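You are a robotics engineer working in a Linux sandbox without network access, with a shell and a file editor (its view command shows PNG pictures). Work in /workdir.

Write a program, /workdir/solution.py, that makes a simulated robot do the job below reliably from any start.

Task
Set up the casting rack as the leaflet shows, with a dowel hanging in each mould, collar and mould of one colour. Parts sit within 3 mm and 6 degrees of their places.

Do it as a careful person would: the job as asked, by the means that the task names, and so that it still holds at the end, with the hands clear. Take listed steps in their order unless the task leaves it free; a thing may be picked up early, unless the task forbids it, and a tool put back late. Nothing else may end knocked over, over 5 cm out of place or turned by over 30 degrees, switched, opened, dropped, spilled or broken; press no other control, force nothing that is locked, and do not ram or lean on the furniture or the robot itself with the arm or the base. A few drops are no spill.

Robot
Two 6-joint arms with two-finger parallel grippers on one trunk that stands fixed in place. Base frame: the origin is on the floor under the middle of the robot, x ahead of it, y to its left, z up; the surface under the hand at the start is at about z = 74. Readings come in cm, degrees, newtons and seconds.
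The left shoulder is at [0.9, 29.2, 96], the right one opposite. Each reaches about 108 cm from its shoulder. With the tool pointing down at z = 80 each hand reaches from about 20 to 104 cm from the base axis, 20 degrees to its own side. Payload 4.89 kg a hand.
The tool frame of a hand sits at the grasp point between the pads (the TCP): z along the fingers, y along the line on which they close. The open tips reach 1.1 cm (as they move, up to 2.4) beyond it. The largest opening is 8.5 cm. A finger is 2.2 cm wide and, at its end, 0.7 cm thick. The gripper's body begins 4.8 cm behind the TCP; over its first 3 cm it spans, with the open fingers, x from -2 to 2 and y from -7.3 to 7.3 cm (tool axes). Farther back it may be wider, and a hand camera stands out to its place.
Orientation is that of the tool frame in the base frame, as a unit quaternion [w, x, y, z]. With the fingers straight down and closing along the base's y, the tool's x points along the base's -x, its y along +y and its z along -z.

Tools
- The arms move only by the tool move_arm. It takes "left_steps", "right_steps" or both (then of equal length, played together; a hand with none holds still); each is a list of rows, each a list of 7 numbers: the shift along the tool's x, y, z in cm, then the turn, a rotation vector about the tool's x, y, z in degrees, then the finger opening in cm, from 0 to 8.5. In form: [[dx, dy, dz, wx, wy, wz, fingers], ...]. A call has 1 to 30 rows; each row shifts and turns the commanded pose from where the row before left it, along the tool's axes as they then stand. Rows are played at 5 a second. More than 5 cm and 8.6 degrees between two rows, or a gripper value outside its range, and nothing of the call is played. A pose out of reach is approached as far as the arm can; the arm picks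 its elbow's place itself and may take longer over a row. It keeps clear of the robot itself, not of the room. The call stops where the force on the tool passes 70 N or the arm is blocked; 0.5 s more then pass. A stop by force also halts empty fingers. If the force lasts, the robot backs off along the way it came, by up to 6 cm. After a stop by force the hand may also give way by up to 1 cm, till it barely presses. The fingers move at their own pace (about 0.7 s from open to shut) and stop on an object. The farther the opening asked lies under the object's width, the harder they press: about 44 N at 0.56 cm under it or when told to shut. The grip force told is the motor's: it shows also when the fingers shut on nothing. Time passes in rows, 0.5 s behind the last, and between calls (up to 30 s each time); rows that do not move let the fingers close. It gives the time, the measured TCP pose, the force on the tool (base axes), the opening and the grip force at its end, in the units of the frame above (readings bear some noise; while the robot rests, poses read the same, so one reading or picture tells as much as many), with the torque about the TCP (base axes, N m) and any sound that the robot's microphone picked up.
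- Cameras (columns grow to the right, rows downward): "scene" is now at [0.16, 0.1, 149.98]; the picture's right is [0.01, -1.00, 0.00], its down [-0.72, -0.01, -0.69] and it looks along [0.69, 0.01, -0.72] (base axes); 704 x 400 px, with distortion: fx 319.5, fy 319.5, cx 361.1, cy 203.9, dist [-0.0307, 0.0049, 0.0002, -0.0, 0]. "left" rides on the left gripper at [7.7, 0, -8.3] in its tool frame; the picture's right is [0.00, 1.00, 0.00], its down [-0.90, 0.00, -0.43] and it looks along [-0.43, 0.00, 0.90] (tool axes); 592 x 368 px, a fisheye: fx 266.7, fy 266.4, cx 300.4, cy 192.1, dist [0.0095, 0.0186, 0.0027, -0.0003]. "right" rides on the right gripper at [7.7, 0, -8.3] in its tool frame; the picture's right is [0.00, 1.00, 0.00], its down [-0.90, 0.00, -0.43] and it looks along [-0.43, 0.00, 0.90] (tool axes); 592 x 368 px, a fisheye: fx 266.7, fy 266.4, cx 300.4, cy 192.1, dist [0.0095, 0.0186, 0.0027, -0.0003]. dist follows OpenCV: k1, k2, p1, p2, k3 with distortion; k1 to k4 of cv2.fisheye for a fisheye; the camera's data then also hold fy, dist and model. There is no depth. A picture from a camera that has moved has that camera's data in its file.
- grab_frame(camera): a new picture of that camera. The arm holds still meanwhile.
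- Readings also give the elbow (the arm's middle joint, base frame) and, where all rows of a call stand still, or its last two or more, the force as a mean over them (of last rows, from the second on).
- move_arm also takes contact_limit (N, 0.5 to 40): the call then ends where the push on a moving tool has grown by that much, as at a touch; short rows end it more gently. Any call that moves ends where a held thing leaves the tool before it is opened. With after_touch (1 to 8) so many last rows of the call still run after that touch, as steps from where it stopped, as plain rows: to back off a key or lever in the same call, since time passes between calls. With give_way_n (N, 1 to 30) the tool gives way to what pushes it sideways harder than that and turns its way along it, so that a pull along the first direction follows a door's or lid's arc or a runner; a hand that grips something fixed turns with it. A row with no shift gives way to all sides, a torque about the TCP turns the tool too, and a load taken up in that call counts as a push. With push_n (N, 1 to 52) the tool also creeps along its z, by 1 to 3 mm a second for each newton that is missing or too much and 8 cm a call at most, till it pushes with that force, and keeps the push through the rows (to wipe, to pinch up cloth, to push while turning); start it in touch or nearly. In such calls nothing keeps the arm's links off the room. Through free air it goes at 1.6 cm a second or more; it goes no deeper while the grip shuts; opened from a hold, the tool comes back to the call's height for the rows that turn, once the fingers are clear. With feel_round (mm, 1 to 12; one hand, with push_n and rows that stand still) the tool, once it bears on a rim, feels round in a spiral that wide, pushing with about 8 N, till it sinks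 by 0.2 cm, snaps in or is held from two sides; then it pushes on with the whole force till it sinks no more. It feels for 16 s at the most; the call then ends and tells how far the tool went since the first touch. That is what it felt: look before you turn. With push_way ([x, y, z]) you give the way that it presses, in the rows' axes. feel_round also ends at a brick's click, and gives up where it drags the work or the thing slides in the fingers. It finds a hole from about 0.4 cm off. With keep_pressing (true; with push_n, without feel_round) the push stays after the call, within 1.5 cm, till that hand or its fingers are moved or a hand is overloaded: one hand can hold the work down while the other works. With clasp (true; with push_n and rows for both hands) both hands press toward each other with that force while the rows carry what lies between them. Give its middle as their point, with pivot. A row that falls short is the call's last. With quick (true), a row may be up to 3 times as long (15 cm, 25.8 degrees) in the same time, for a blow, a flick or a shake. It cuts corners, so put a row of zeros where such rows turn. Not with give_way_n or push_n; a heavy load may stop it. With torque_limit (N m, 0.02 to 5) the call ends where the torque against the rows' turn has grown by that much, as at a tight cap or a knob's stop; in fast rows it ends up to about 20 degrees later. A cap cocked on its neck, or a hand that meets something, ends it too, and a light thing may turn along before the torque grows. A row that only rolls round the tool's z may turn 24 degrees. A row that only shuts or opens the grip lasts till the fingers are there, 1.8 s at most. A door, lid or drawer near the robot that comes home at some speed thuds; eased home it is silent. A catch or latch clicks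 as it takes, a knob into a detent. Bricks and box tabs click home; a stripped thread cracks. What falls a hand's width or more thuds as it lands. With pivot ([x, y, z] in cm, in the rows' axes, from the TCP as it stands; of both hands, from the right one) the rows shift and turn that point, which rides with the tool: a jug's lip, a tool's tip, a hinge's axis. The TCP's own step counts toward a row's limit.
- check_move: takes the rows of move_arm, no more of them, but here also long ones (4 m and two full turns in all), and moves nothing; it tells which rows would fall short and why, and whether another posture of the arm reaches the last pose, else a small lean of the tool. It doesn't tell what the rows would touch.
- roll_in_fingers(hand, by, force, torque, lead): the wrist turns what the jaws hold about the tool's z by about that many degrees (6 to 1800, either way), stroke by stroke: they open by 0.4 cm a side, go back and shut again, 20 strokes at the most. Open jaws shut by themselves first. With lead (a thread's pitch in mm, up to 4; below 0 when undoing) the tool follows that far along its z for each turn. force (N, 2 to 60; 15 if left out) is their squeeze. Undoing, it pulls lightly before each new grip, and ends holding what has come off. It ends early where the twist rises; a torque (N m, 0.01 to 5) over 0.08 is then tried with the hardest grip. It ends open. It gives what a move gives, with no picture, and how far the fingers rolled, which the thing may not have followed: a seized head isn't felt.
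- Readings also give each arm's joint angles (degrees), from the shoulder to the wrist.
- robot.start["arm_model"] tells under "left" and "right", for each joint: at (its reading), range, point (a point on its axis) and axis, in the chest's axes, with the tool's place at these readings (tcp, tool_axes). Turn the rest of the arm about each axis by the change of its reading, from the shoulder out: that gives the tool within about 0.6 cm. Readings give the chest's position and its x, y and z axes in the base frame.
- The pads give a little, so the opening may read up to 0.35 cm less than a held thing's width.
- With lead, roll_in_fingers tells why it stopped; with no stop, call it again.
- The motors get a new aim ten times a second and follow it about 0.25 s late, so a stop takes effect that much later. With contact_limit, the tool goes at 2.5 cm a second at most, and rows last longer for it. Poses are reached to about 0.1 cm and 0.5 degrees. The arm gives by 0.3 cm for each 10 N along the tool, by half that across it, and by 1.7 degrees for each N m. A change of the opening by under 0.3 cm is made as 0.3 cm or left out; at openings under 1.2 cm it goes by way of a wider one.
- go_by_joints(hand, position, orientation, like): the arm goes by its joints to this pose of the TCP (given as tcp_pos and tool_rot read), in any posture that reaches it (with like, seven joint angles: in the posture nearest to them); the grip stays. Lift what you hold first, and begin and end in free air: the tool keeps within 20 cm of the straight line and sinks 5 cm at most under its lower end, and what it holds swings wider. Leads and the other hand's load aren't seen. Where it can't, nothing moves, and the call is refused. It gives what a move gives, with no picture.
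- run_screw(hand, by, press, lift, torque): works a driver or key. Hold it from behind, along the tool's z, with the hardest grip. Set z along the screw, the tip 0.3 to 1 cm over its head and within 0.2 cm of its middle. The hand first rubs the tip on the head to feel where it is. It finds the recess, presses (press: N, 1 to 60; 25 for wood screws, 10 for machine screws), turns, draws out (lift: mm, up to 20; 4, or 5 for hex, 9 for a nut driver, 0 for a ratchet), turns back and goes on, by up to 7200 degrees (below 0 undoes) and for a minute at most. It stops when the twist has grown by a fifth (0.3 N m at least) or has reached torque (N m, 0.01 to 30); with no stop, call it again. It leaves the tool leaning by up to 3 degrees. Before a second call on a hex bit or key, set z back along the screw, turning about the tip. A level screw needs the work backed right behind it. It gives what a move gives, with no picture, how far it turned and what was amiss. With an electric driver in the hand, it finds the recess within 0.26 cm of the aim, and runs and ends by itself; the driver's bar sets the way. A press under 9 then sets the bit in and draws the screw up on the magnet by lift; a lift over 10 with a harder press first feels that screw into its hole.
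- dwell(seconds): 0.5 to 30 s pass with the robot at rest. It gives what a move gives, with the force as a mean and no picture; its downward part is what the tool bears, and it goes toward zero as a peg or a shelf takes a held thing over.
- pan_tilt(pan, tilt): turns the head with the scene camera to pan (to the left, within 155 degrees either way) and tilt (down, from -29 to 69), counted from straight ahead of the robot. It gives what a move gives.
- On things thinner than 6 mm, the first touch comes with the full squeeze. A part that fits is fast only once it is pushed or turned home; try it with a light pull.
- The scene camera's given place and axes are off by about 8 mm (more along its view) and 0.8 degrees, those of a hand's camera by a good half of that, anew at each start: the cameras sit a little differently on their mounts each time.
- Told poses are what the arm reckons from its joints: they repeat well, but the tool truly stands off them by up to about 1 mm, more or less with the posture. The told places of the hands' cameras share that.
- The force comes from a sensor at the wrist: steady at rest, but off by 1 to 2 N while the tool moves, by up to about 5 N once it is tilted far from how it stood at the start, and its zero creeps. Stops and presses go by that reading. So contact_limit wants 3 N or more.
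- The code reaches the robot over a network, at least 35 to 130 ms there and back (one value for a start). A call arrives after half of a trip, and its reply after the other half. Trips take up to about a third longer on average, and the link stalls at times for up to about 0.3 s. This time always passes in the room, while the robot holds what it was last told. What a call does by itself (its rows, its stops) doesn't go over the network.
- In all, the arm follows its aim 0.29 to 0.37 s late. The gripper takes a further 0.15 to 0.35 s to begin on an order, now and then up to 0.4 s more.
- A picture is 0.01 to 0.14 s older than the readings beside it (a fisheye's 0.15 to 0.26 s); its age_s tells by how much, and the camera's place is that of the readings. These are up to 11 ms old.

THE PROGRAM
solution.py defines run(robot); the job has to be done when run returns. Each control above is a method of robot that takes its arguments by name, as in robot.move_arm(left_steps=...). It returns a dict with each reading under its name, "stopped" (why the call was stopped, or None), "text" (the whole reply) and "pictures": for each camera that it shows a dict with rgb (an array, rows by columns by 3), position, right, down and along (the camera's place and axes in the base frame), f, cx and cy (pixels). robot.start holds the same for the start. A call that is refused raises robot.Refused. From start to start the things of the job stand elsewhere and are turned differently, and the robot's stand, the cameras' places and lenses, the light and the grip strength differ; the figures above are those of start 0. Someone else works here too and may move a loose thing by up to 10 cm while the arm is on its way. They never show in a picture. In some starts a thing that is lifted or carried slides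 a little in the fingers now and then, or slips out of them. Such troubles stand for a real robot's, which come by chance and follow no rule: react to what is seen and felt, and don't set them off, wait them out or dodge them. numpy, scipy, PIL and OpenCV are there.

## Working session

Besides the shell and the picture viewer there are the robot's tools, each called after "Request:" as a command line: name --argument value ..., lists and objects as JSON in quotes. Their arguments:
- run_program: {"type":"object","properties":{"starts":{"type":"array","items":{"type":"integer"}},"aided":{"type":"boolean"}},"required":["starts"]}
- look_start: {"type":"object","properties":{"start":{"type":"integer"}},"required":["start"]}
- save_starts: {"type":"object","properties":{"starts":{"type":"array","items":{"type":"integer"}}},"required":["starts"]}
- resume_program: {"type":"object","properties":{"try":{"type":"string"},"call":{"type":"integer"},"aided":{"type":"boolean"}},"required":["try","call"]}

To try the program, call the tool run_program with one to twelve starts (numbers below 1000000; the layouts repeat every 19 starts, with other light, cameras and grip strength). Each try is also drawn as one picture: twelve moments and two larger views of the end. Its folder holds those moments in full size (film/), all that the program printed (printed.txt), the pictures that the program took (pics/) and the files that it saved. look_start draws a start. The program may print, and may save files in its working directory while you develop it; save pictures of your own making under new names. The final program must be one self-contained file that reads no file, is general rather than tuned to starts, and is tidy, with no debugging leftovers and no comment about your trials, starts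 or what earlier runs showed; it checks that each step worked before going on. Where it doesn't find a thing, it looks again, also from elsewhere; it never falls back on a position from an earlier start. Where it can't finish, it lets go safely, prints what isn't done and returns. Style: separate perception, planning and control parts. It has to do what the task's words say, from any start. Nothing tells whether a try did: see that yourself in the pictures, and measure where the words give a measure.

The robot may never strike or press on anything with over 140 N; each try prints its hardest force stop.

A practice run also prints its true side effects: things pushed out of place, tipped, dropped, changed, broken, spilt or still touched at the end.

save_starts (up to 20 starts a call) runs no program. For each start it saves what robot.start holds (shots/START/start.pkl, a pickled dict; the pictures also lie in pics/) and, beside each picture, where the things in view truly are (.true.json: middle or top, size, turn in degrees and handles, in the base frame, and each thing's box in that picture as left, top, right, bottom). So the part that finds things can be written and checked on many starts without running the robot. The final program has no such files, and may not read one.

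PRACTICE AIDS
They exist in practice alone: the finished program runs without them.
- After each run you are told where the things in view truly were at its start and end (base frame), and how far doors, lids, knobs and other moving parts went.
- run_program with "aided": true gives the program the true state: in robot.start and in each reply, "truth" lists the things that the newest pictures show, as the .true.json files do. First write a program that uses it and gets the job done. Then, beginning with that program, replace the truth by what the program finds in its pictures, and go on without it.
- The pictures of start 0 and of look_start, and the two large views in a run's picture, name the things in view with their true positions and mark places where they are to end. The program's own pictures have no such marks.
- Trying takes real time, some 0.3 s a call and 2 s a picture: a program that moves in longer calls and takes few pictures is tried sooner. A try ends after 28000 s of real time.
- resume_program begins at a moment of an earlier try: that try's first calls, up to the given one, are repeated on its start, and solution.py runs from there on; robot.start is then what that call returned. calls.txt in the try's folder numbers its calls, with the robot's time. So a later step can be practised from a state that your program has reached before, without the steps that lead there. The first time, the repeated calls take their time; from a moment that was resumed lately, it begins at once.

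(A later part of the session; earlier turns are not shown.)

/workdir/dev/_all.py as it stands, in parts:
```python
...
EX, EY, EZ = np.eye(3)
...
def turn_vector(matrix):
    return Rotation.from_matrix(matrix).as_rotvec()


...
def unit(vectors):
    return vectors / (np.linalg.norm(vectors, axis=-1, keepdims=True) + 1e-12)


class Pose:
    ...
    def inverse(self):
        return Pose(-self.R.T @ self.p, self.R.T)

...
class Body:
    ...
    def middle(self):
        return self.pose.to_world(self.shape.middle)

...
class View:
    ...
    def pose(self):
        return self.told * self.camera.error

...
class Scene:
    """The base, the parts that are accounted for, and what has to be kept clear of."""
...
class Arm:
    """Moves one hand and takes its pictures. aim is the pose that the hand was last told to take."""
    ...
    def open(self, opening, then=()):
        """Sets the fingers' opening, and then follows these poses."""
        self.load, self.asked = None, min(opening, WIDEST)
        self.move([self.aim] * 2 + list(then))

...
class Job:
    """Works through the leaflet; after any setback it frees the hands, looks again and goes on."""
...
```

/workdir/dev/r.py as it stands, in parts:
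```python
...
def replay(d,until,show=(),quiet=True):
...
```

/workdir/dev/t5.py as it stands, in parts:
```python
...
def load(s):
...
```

View /workdir/v/a.png

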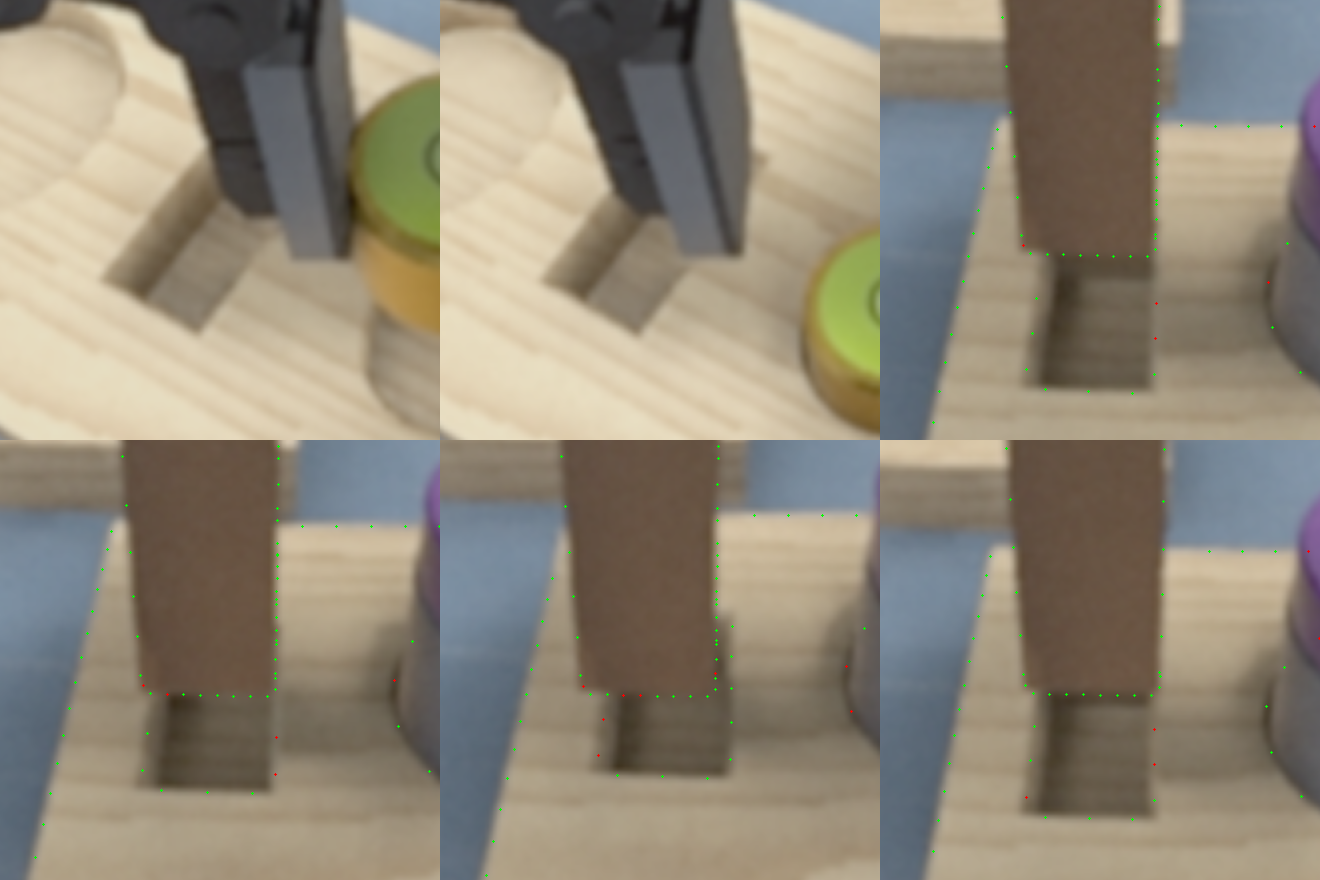

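```bash
cd /workdir; cat > dev/m11.py <<'E'
from r import *
import lib
for d,last in zip(sys.argv[1::2],sys.argv[2::2]):
    p0,i0=Arm.play,Job.insert; G={}
    def play(self,poses,touch):
        r=p0(self,poses,touch)
        if G and self.load:
            g=G['goal']; inv=self.load.grip.inverse(); want,got=g*inv,self.pose*inv
            side=unit(g.R[:,1]*(1,1,0)); al=np.cross(EZ,side); e=got.p-want.p
            aim=(poses[-1].p-g.p)
            rot=np.degrees(turn_vector(got.R@want.R.T))
            print(lib.NCALL,self.load.part,'aim',np.round([aim@al,aim@side],2),'foot',np.round([e@al,e@side,e[2]],2),'rot',np.round([rot@al,rot@side,rot[2]],2),'F',np.round([self.force@al,self.force@side,self.force[2]],1))
        return r
    def ins(self,arm,goal,*a):
        G['goal']=goal
        try: return i0(self,arm,goal,*a)
        finally: G.clear()
    Arm.play,Job.insert=play,ins
    replay(d,int(last),[0])
    Arm.play,Job.insert=p0,i0
E
python3 dev/m11.py runs/010_start5 192 runs/011_start1 150| grep -v jacket | sed 's/  */ /g'
```

```text
34 spirit level aim [0. 0.] foot [-0.18 0.08 0.02] rot [-0.24 0.13 0.03] F [ 0.4 -0.5 0.7]
87 purple mould aim [0. 0.] foot [-0.06 -0.1 0.01] rot [ 0.23 -0.04 -0.03] F [-0.4 -0.1 1. ]
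Looking again: the yellow mould isn't where it was.
109 yellow mould aim [0. 0.] foot [-0.08 0.01 0.08] rot [-0.14 0.01 0.04] F [-0.6 -0.4 2.3]
122 pink mould aim [0. 0.] foot [-0.06 -0.03 0.04] rot [ 0.09 -0.06 -0.05] F [-0.8 -0.3 2.4]
133 teal mould aim [0. 0.] foot [-0.05 0.05 0.03] rot [ 0. 0.12 -0.05] F [-0.1 -0.2 0.9]
145 upright aim [0. 0.] foot [-0.1 -0.05 -0.01] rot [ 0.11 0.02 -0.22] F [-0. 0.4 2.4]
156 upright aim [0. 0.] foot [-0.15 -0.12 1.27] rot [ 0.23 -0.4 0.12] F [-1.5 -0.1 5.7]
157 upright aim [-0.15 0. ] foot [-0.14 0.11 1.49] rot [-0.29 0.06 0.07] F [-1.2 0.1 5.8]
158 upright aim [ 0.15 -0. ] foot [0.15 0.04 1.49] rot [-0.29 0.21 0.07] F [-1.1 -0.3 6. ]
159 upright aim [0. 0.15] foot [-0.05 0.1 1.51] rot [ 0.17 -0.03 -0.35] F [-0.9 -0. 6.1]
160 upright aim [-0. -0.15] foot [-0.15 -0.14 1.27] rot [ 0.08 -0.18 0.06] F [-0.5 -0.2 5.5]
163 upright aim [0. 0.] foot [-0.11 -0.13 1.29] rot [ 0.2 -0.16 0.17] F [-0.7 -0.8 6.6]
164 upright aim [-0.14 0.14] foot [-0.07 0.18 1.51] rot [ 0.07 0.46 -0.16] F [-0.3 0.9 5.9]
165 upright aim [-0.14 -0.14] foot [-0.17 -0.12 1.27] rot [-0. -0.05 -0.37] F [-0.4 0.4 6.3]
166 upright aim [0.14 0.14] foot [0.07 0.12 1.5 ] rot [ 0.01 -0.16 -0.01] F [-1.4 -0.2 5.9]
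167 upright aim [ 0.14 -0.14] foot [-0.07 -0.14 1.29] rot [-0.06 -0.27 0.14] F [-1.6 0.4 6.3]
168 upright aim [-0.3 0. ] foot [-0.17 -0.1 1.28] rot [0.26 0.21 0.02] F [ 0. -0.6 5.6]
169 upright aim [ 0.3 -0. ] foot [0.25 0.07 1.52] rot [-0.16 0.09 0.54] F [-0.9 -0.3 6.5]
172 upright aim [0. 0.] foot [-0.11 -0.16 1.23] rot [-0.05 -0.18 -0.43] F [-0.7 -0.3 5.7]
173 upright aim [0. 0.3] foot [0.02 0.43 1.51] rot [-0.14 0.03 0.33] F [-1. -0.5 6.8]
174 upright aim [-0. -0.3] foot [-0.07 -0.13 1.26] rot [-0.55 -0.08 -0.13] F [-1.8 0.6 5.2]
175 upright aim [-0.45 0. ] foot [-0.26 -0.13 1.34] rot [ 0.48 0.66 -0.26] F [ 0.6 -0.3 5.3]
176 upright aim [ 0.45 -0. ] foot [0.31 0.02 1.52] rot [-0.06 -0.44 0.18] F [-0.9 -0.4 6.2]
Looking again: the upright didn't go in.
180 upright aim [0. 0.] foot [-0.1 0.01 0.05] rot [ 0.1 0.09 -0.19] F [-1.6 -1.1 3.9]
191 upright aim [0. 0.] foot [-0.12 -0.03 0.04] rot [-0.01 -0.03 0.23] F [-2. -0. 6.3]
end 192 End()
35 spirit level aim [0. 0.] foot [ 0. -0.07 0.75] rot [ 0.45 -0.04 0.02] F [ 0.7 -0.3 1.1]
36 spirit level aim [-0.15 0. ] foot [-0.11 0.05 0.82] rot [-0.31 0.11 0.02] F [0.9 0.1 0.7]
37 spirit level aim [ 0.15 -0. ] foot [ 0.07 -0.01 0.26] rot [ 0.37 -0.18 0.02] F [ 0.3 -0.3 1.3]
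91 purple mould aim [0. 0.] foot [-0.01 0.02 -0.09] rot [-0. -0.42 0.05] F [ 0.8 -1.1 1.3]
101 yellow mould aim [0. 0.] foot [ 0.07 -0.08 3.29] rot [ 0.13 0.27 -0.01] F [ 0.4 -1.1 1.6]
102 yellow mould aim [-0.15 -0. ] foot [-0.17 -0.03 -0.1 ] rot [-0.11 -0.33 0.06] F [ 1.6 -0.7 3.9]
114 pink mould aim [0. 0.] foot [ 0.05 -0.01 0.05] rot [-0.31 -0.14 0.46] F [-0.9 0.4 0.9]
124 teal mould aim [0. 0.] foot [0.02 0.03 0.09] rot [-0.37 -0.31 -0.04] F [-0.7 0.4 1.1]
137 upright aim [0. 0.] foot [-0.02 0.03 0.01] rot [-0.33 -0.14 0.11] F [-1. -0.6 0.2]
147 upright aim [0. 0.] foot [ 0.03 -0.01 0.04] rot [ 0.07 -0.14 0.02] F [-0.7 -1.3 0.6]
end 150 End()
```

```bash
cd /workdir; python3 - <<'E'
import pickle
s,c=pickle.load(open('/workdir/runs/010_start5/calls.pkl','rb'))
print({r['stopped'].split(': ',1)[-1] for n,k,r in c if r.get('stopped')})
E
cat > dev/t6.py <<'E'
# survey guesses of a recorded try
from r import *
import lib
g0=Scene.guesses
def g(self,chart,shape,colour,count,rests,free):
    r=g0(self,chart,shape,colour,count,rests,free)
    print(shape.name,colour,free,[(round(float(s),2),b.middle.round(1).tolist(),round(b.pose.tilt)) for s,b in sorted(r,key=lambda x:-x[0])[:5] if s]); return r
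Scene.guesses=g
job,views,seen=replay(sys.argv[1],int(sys.argv[2]),[])
E
python3 dev/t6.py runs/010_start5 27
```

```text
{"the force on the tool changed by as much as was asked; the commanded pose now lies on the row's line, as far along as the tool got"}
upright walnut False [(1.3, [64.8, 34.1, 80.0], 0), (1.3, [102.1, 35.3, 80.0], 0)]
mould purple False [(1.34, [66.2, -12.0, 76.4], 0)]
mould yellow False [(1.41, [78.1, -32.2, 76.4], 0)]
mould pink False [(1.34, [65.1, -25.8, 76.4], 0)]
mould teal False [(1.37, [76.3, -10.2, 76.4], 0)]
dowel purple False [(1.26, [87.4, -22.7, 80.4], 1)]
dowel yellow False [(1.3, [86.4, -26.6, 80.4], 0)]
dowel pink False [(1.28, [90.1, -14.6, 80.4], 1)]
dowel teal False [(1.28, [88.5, -18.5, 80.4], 2)]
jacket grey False [(1.34, [73.4, 40.8, 75.8], 0), (1.3, [82.0, 45.4, 75.8], 0), (1.23, [74.4, 48.7, 75.8], 0), (1.12, [102.8, 43.4, 75.8], 0)]
jacket grey True [(1.2, [102.6, 43.3, 75.9], 7)]
spirit level lime False [(1.24, [74.8, -21.9, 74.9], 0)]
bar white True [(1.48, [64.0, 13.0, 75.3], 25), (1.07, [64.0, 12.9, 75.2], 22), (1.07, [64.0, 13.0, 75.2], 22)]
end 27 End()
```

```bash
cd /workdir; ls; wc -l src/*.py; cat src/00_head.py src/10_geometry.py src/20_parts.py
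```

```text
build.py
dev
mont.py
pics
runs
shots
solution.py
src
start0
up.py
v
   14 src/00_head.py
  163 src/10_geometry.py
  219 src/20_parts.py
  452 src/30_perception.py
  241 src/35_scene.py
  354 src/40_planning.py
   85 src/50_control.py
  336 src/60_job.py
 1864 total
"""Sets up the casting rack as its leaflet shows.

The order is the leaflet's: spirit level, four jackets, four moulds, two uprights, the bar, four dowels.
Lengths are in cm, angles in degrees, forces in N, and places in the robot's base frame unless told otherwise.
"""

import itertools
import time
from collections import namedtuple

import cv2
import numpy as np
from scipy import ndimage
from scipy.spatial.transform import Rotation
# ---------------------------------------------------------------------------
# Geometry
# ---------------------------------------------------------------------------

EX, EY, EZ = np.eye(3)


def turn(vector):
    """Rotation matrix of a rotation vector in radians."""
    return cv2.Rodrigues(np.asarray(vector, float))[0]


def turn_vector(matrix):
    return Rotation.from_matrix(matrix).as_rotvec()


def about(axis, degrees):
    return turn(axis * np.radians(degrees))


def angle_between(a, b):
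    return float(np.degrees(np.arctan2(np.linalg.norm(np.cross(a, b)), np.dot(a, b))))


def wrap(degrees, period=360.0):
    return (degrees + period / 2) % period - period / 2


def unit(vectors):
    return vectors / (np.linalg.norm(vectors, axis=-1, keepdims=True) + 1e-12)


class Pose:
    """A rigid placement: position p (cm) and rotation matrix R, which products keep orthonormal."""

    def __init__(self, p=(0.0, 0.0, 0.0), R=np.eye(3)):
        self.p = np.array(p, float)
        self.R = R

    @staticmethod
    def flat(x, y, z, yaw=0.0):
        return Pose((x, y, z), about(EZ, yaw))

    def __mul__(self, other):
        R = self.R @ other.R
        return Pose(self.R @ other.p + self.p, 1.5 * R - 0.5 * R @ R.T @ R)

    def inverse(self):
        return Pose(-self.R.T @ self.p, self.R.T)

    def to_world(self, points):
        return np.asarray(points, float) @ self.R.T + self.p

    def to_local(self, points):
        return (np.asarray(points, float) - self.p) @ self.R

    def shifted(self, shift):
        return Pose(self.p + shift, self.R)

    def nudged(self, step):
        """Shifted by step[:3] (cm) and turned by step[3:] (degrees) in its own axes."""
        return self * Pose(step[:3], turn(np.radians(step[3:])))

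    def step_to(self, other):
        """The step for which self.nudged(step) equals other."""
        return np.r_[self.to_local(other.p), np.degrees(turn_vector(self.R.T @ other.R))]

    def toward(self, other, share):
        return self.nudged(self.step_to(other) * share)

    @property
    def yaw(self):
        return float(np.degrees(np.arctan2(self.R[1, 0], self.R[0, 0])))

    @property
    def tilt(self):
        return angle_between(self.R[:, 2], EZ)


def slab_span(origin, direction, low, high):
    """Where rays enter and leave the space between two parallel planes."""
    direction = np.where(np.abs(direction) < 1e-9, 1e-9, direction)
    a, b = (low - origin) / direction, (high - origin) / direction
    return np.minimum(a, b), np.maximum(a, b)


class Box:
    """A solid block between two corners."""

    def __init__(self, low, high):
        self.low, self.high = np.minimum(low, high).astype(float), np.maximum(low, high).astype(float)

    def distance(self, points):
        excess = np.maximum(self.low - points, points - self.high)
        return np.linalg.norm(np.maximum(excess, 0), axis=-1) + np.minimum(excess.max(-1), 0)

    def hides(self, points, eye, margin):
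        enter, leave = slab_span(points, eye - points, self.low - margin, self.high + margin)
        return np.maximum(enter.max(-1), 0) < np.minimum(leave.min(-1), 1)

    def surface(self, spacing):
        axes = [np.linspace(a, b, int(np.ceil((b - a) / spacing)) + 1) for a, b in zip(self.low, self.high)]
        grid = np.stack(np.meshgrid(*axes), -1).reshape(-1, 3)
        return grid[self.distance(grid) > -1e-6]


class Rod:
    """A solid cylinder along z."""

    def __init__(self, radius, bottom, top):
        self.radius, self.bottom, self.top = radius, bottom, top

    def distance(self, points):
        side = np.hypot(points[..., 0], points[..., 1]) - self.radius
        end = np.maximum(self.bottom - points[..., 2], points[..., 2] - self.top)
        return np.hypot(np.maximum(side, 0), np.maximum(end, 0)) + np.minimum(np.maximum(side, end), 0)

    def hides(self, points, eye, margin):
        ray = eye - points
        a = (ray[:, :2] ** 2).sum(1) + 1e-12
        middle = -(ray[:, :2] * points[:, :2]).sum(1) / a
        square = middle ** 2 - ((points[:, :2] ** 2).sum(1) - (self.radius + margin) ** 2) / a
        half = np.sqrt(np.maximum(square, 0))
        enter, leave = slab_span(points[:, 2], ray[:, 2], self.bottom - margin, self.top + margin)
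        return np.maximum(np.maximum(enter, middle - half), 0) < np.minimum(np.minimum(leave, middle + half), 1)

    def surface(self, spacing):
        count = max(6, int(np.ceil(2 * np.pi * self.radius / spacing)))
        angles = np.arange(count) * 2 * np.pi / count
        heights = np.linspace(self.bottom, self.top, int(np.ceil((self.top - self.bottom) / spacing)) + 1)
        return np.array([(self.radius * np.cos(a), self.radius * np.sin(a), z) for z in heights for a in angles])


def line(a, b, count):
    """Samples of a straight edge, as rows of point and tangent."""
    a, b = np.array(a, float), np.array(b, float)
    share = np.linspace(0.5, count - 0.5, count)[:, None] / count
    return np.hstack([a + share * (b - a), np.tile(unit(b - a), (count, 1))])


def ring(x, z, radius, count):
    angles = (np.arange(count) + 0.5) * 2 * np.pi / count
    c, s, zero = np.cos(angles), np.sin(angles), np.zeros(count)
    return np.stack([x + radius * c, radius * s, zero + z, -s, c, zero], 1)


def oblong(x, y, z, length, width, along, across):
    a, b, c, d = [(x + i * length / 2, y + j * width / 2, z) for i, j in ((-1, -1), (1, -1), (1, 1), (-1, 1))]
    return np.vstack([line(a, b, along), line(b, c, across), line(c, d, along), line(d, a, across)])


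def block_edges(length, width, height, along, across, up):
    posts = [line((i * length / 2, j * width / 2, 0), (i * length / 2, j * width / 2, height), up)
             for i in (-1, 1) for j in (-1, 1)]
    return np.vstack([oblong(0, 0, z, length, width, along, across) for z in (0, height)] + posts)


def flanks(eye, radius, bottom, top, count):
    """The two outlines of a cylinder along z, as seen from the eye."""
    spread = np.arccos(min(1.0, radius / max(np.hypot(eye[0], eye[1]), 1e-9)))
    angles = np.arctan2(eye[1], eye[0]) + np.array([-spread, spread])
    return np.vstack([line((x, y, bottom), (x, y, top), count)
                      for x, y in zip(radius * np.cos(angles), radius * np.sin(angles))])
# ---------------------------------------------------------------------------
# The kit and the hand
# ---------------------------------------------------------------------------

TABLE_Z = 74.0
HANDS = ("left", "right")
COLOURS = ("purple", "yellow", "pink", "teal")

RACK_MIDDLE = -2.3
STATIONS = 6.8 * np.array([-1.5, -0.5, 0.5, 1.5])
POSTS = np.array([-15.7, 15.7])
LEVEL_X = 18.0
LABEL_Y = -3.8
BASE_TOP = 2.2
LEVEL_FLOOR, RECESS_FLOOR, SLOT_FLOOR = 1.6, 1.3, 0.7
JACKET_TOP = 3.5
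UPRIGHT_TOP = 10.0
PIN_TOP = 12.0
BAR_TOP = 1.4
COLLAR_FOOT = 9.0
DOWEL_STAND_FLOOR, STAND_TOP, BAR_REST_TOP = 0.5, 3.5, 1.2
PLACE_TOLERANCE, TURN_TOLERANCE, SIGHT_ERROR = 0.3, 6.0, 0.15

STANDING = np.eye(3)
ON_SIDE = about(EY, 90)
ON_EDGE = about(EX, 90)
ON_HEAD = about(EX, 180)


class Shape:
    """What a kind of part looks like, in its own frame: z up, the origin under its middle.

    solids: its volume.  creases: its fixed edges.  barrels: the cylinders whose outlines show.
    painted: points that show its colour from any side.  period: the turn that maps it onto itself, 0 if round.
    """

    def __init__(self, name, solids, creases, painted, barrels=(), period=0, spacing=0.9):
        self.name, self.solids, self.barrels, self.period = name, solids, barrels, period
        self.creases = np.vstack(creases)
        self.painted = np.vstack(painted)[:, :3]
        self.skin = np.vstack([solid.surface(spacing) for solid in solids])
        self.middle = (self.skin.min(0) + self.skin.max(0)) / 2
        self.radius = np.linalg.norm(self.skin - self.middle, axis=1).max()

    def edges(self, eye):
        return np.vstack([self.creases] + [flanks(eye, *barrel) for barrel in self.barrels])

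    def distance(self, points):
        return np.min([solid.distance(points) for solid in self.solids], axis=0)


def plain(name, *solids):
    """A shape that is only kept clear of."""
    return Shape(name, list(solids), [np.zeros((0, 6))], [np.zeros((0, 3))], period=360, spacing=10)


BASE = Shape(
    "base", [Box((-20.3, -4.8, 0), (20.3, 4.8, BASE_TOP))],
    [oblong(0, 0, BASE_TOP, 40.6, 9.6, 60, 16), ring(LEVEL_X, BASE_TOP, 1.55, 12)]
    + [oblong(RACK_MIDDLE + x, LABEL_Y, BASE_TOP, 4.0, 1.2, 6, 3) for x in STATIONS]
    + [ring(RACK_MIDDLE + x, BASE_TOP, 2.65, 16) for x in STATIONS]
    + [oblong(RACK_MIDDLE + x, 0, BASE_TOP, 2.0, 3.82, 3, 5) for x in POSTS],
    [line((-19, y, BASE_TOP), (19, y, BASE_TOP), 20) for y in (-2.8, 3.2, 4.0)], period=360)
LEVEL = Shape(
    "spirit level", [Rod(1.38, 0, 1.8)],
    [ring(0, 1.82, 1.18, 20), ring(0, 1.63, 1.35, 12), ring(0, 1.83, 0.29, 16), ring(0, 0, 1.37, 32)],
    [ring(0, 1.8, 0.8, 12)], barrels=[(1.37, 0, 1.6, 4)])
JACKET = Shape(
    "jacket", [Rod(2.46, 0, 3.5)],
    [ring(0, 3.48, 2.47, 36), ring(0, 3.48, 2.22, 36), ring(0, 0, 2.46, 36)],
    [ring(0, z, 2.15, 10) for z in (1.0, 1.75, 2.5)], barrels=[(2.46, 0, 3.5, 7)])
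MOULD = Shape(
    "mould", [Rod(2.4, 3.6, 4.8), Rod(2.08, 0, 3.6)],
    [ring(0, 4.8, 2.4, 36), ring(0, 4.82, 1.82, 36), ring(0, 3.6, 2.4, 24), ring(0, 0, 2.08, 32)],
    [ring(0, 4.7, 2.1, 12), ring(0, 4.0, 1.5, 8), ring(0, 2.0, 1.4, 8)],
    barrels=[(2.4, 3.6, 4.8, 3), (2.08, 0, 3.6, 6)])
UPRIGHT = Shape(
    "upright", [Box((-0.9, -1.8, 0), (0.9, 1.8, UPRIGHT_TOP)), Rod(0.4, UPRIGHT_TOP, PIN_TOP)],
    [block_edges(1.8, 3.6, UPRIGHT_TOP - 0.1, 8, 12, 14)],
    [line((0, y, 0.5), (0, y, 9.0), 8) for y in (-1.1, 0, 1.1)],
    barrels=[(0.4, UPRIGHT_TOP, 11.6, 4)], period=180)
BAR = Shape(
    "bar", [Box((-17.5, -1.5, 0), (17.5, 1.5, BAR_TOP))],
    [block_edges(35.0, 3.0, BAR_TOP, 50, 8, 2)]
    + [ring(x, BAR_TOP - 0.1, 0.36, 12) for x in STATIONS] + [ring(x, BAR_TOP - 0.1, 0.44, 12) for x in POSTS],
    [line((-17, y, BAR_TOP), (17, y, BAR_TOP), 20) for y in (-0.95, 0.95)], period=180)
DOWEL = Shape(
    "dowel", [Rod(0.89, 9.2, 10.8), Rod(0.3, 0, 11.8)],
    [ring(0, 11.85, 0.3, 10), ring(0, 10.8, 0.89, 24), ring(0, 9.2, 0.89, 24), ring(0, 0, 0.3, 16)],
    [ring(0, 9.6, 0.55, 8), ring(0, 10.1, 0.6, 8)],
    barrels=[(0.89, 9.2, 10.8, 4), (0.3, 0, COLLAR_FOOT, 14), (0.3, 10.8, 11.8, 2)])

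LEAFLET_FOOT = Shape("leaflet foot", [Box((-21, 0, 0), (21, 3, 0.2))], [np.zeros((0, 6))],
                     [line((-20, 1, 0.1), (20, 1, 0.1), 10)], period=360)
LEAFLET = plain("leaflet", Box((-21.5, -0.2, 0), (21.5, 15, 32)))
LEAFLET_LEAN = 24.0

KIT = ([(UPRIGHT, "walnut", 2)] + [(shape, colour, 1) for shape in (MOULD, DOWEL) for colour in COLOURS]
       + [(JACKET, "grey", 4), (LEVEL, "lime", 1), (BAR, "white", 1)])


class Body:
    """A thing on the table. seat is the place in the rack that it has been given, if any."""

    def __init__(self, shape, pose, colour=None):
        self.shape, self.pose, self.colour = shape, pose, colour
        self.seat = None

    def __str__(self):
        return f"{self.colour} {self.shape.name}" if self.shape in (MOULD, DOWEL) else self.shape.name

    @property
    def middle(self):
        return self.pose.to_world(self.shape.middle)

    def distance(self, points):
        return self.shape.distance(self.pose.to_local(points))

    @property
    def skin(self):
        return self.pose.to_world(self.shape.skin)

    @property
    def materials(self):
        """What tells a tall part's outline from the edges of the hole under it."""
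        return {UPRIGHT: ("walnut",), DOWEL: ("pine", "board", "pink", self.colour)}.get(self.shape, ())

    @property
    def standing(self):
        return self.pose.tilt < 8

    def at(self, pose):
        return Body(self.shape, pose, self.colour)


class Seat:
    """A part's place in the rack: its x along the base, the height of its foot, and that at which it first engages."""

    def __init__(self, shape, colour, x, height, mouth, supports=()):
        self.shape, self.colour, self.supports = shape, colour, supports
        self.place = Pose((x, 0, height))
        self.depth = mouth - height
        self.part = None

    def __str__(self):
        return str(Body(self.shape, self.place, self.colour))

    def holds(self, body, base):
        """Whether a body sits in this seat."""
        if (body.shape, body.colour) != (self.shape, self.colour):
            return False
        nominal = base.pose * self.place
        step = nominal.step_to(aligned(self.shape, body.pose, nominal))
        off = np.linalg.norm(body.middle - nominal.to_world(self.shape.middle))
        return off < PLACE_TOLERANCE + SIGHT_ERROR and np.linalg.norm(step[3:]) < TURN_TOLERANCE

    def target(self, base):
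        """Where the part has to go, given where the parts that carry it really are."""
        nominal = base.pose * self.place
        if not self.supports:
            return nominal
        if self.shape is BAR:
            a, b = [seat.part.pose.to_world(PIN_TOP * EZ) for seat in self.supports]
            return Pose.flat(*(a + b)[:2] / 2, nominal.p[2], np.degrees(np.arctan2(*(b - a)[1::-1])))
        support = self.supports[0]
        designed = base.pose * support.place
        return aligned(support.shape, support.part.pose, designed) * designed.inverse() * nominal


class Spot:
    """A place on the table where a part is set down for a while."""

    supports = ()

    def __init__(self, pose, depth=0.5):
        self.pose, self.depth = pose, depth

    def target(self, base):
        return self.pose


def aligned(shape, pose, other):
    """Of the poses in which a shape looks just as in this one, the nearest to the other."""
    between = pose.R.T @ other.R
    angle = np.degrees(np.arctan2(between[1, 0] - between[0, 1], between[0, 0] + between[1, 1]))
    return pose * Pose.flat(0, 0, 0, angle - wrap(angle, shape.period) if shape.period else angle)


def rack_seats(labels):
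    """The seats in the leaflet's order, as one list for each of its steps."""
    jackets = [Seat(JACKET, "grey", RACK_MIDDLE + x, RECESS_FLOOR, BASE_TOP) for x in STATIONS]
    moulds = [Seat(MOULD, colour, RACK_MIDDLE + x, RECESS_FLOOR, RECESS_FLOOR + JACKET_TOP, [jacket])
              for x, colour, jacket in zip(STATIONS, labels, jackets)]
    uprights = [Seat(UPRIGHT, "walnut", RACK_MIDDLE + x, SLOT_FLOOR, BASE_TOP) for x in POSTS]
    bar = Seat(BAR, "white", RACK_MIDDLE, SLOT_FLOOR + UPRIGHT_TOP, SLOT_FLOOR + PIN_TOP, uprights)
    top = SLOT_FLOOR + UPRIGHT_TOP + BAR_TOP
    dowels = [Seat(DOWEL, colour, RACK_MIDDLE + x, top - COLLAR_FOOT, top, [bar]) for x, colour in zip(STATIONS, labels)]
    return [[Seat(LEVEL, "lime", LEVEL_X, LEVEL_FLOOR, BASE_TOP)], jackets, moulds, uprights, [bar], dowels]


WIDEST = 8.5
PAD_WIDTH, PAD_DEPTH = 2.2, 0.8
CAMERA_MOUNT = Pose((7.69, 0, -8.355), about(EY, -25.48) @ about(EZ, 90))


def fingertip(opening):
    """How far the tips reach beyond the TCP; they swing forward on their links as they close."""
    swing = np.sqrt(5.715 ** 2 - (3.76 - (WIDEST - opening) / 2) ** 2) - 4.3
    return min(2.4, 1.1 + swing)


def finger_solids(opening):
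    """The fingers and their links, in the tool frame."""
    tip, inner = fingertip(opening), opening / 2
    return [box for side in (-1, 1) for box in (
        Box((-1.1, side * inner, tip), (1.1, side * (inner + 0.8), tip - 1.2)),
        Box((-1.1, side * inner, tip - 0.9), (1.1, side * (inner + 1.45), tip - 3.8)),
        Box((-1.9, side * inner, tip - 3.7), (1.9, side * (inner + 3.05), tip - 6.0)),
        Box((-1.9, side * min(inner, 1.5), tip - 5.8), (1.9, side * max(inner + 3.05, 6.6), -9.5)))]
```

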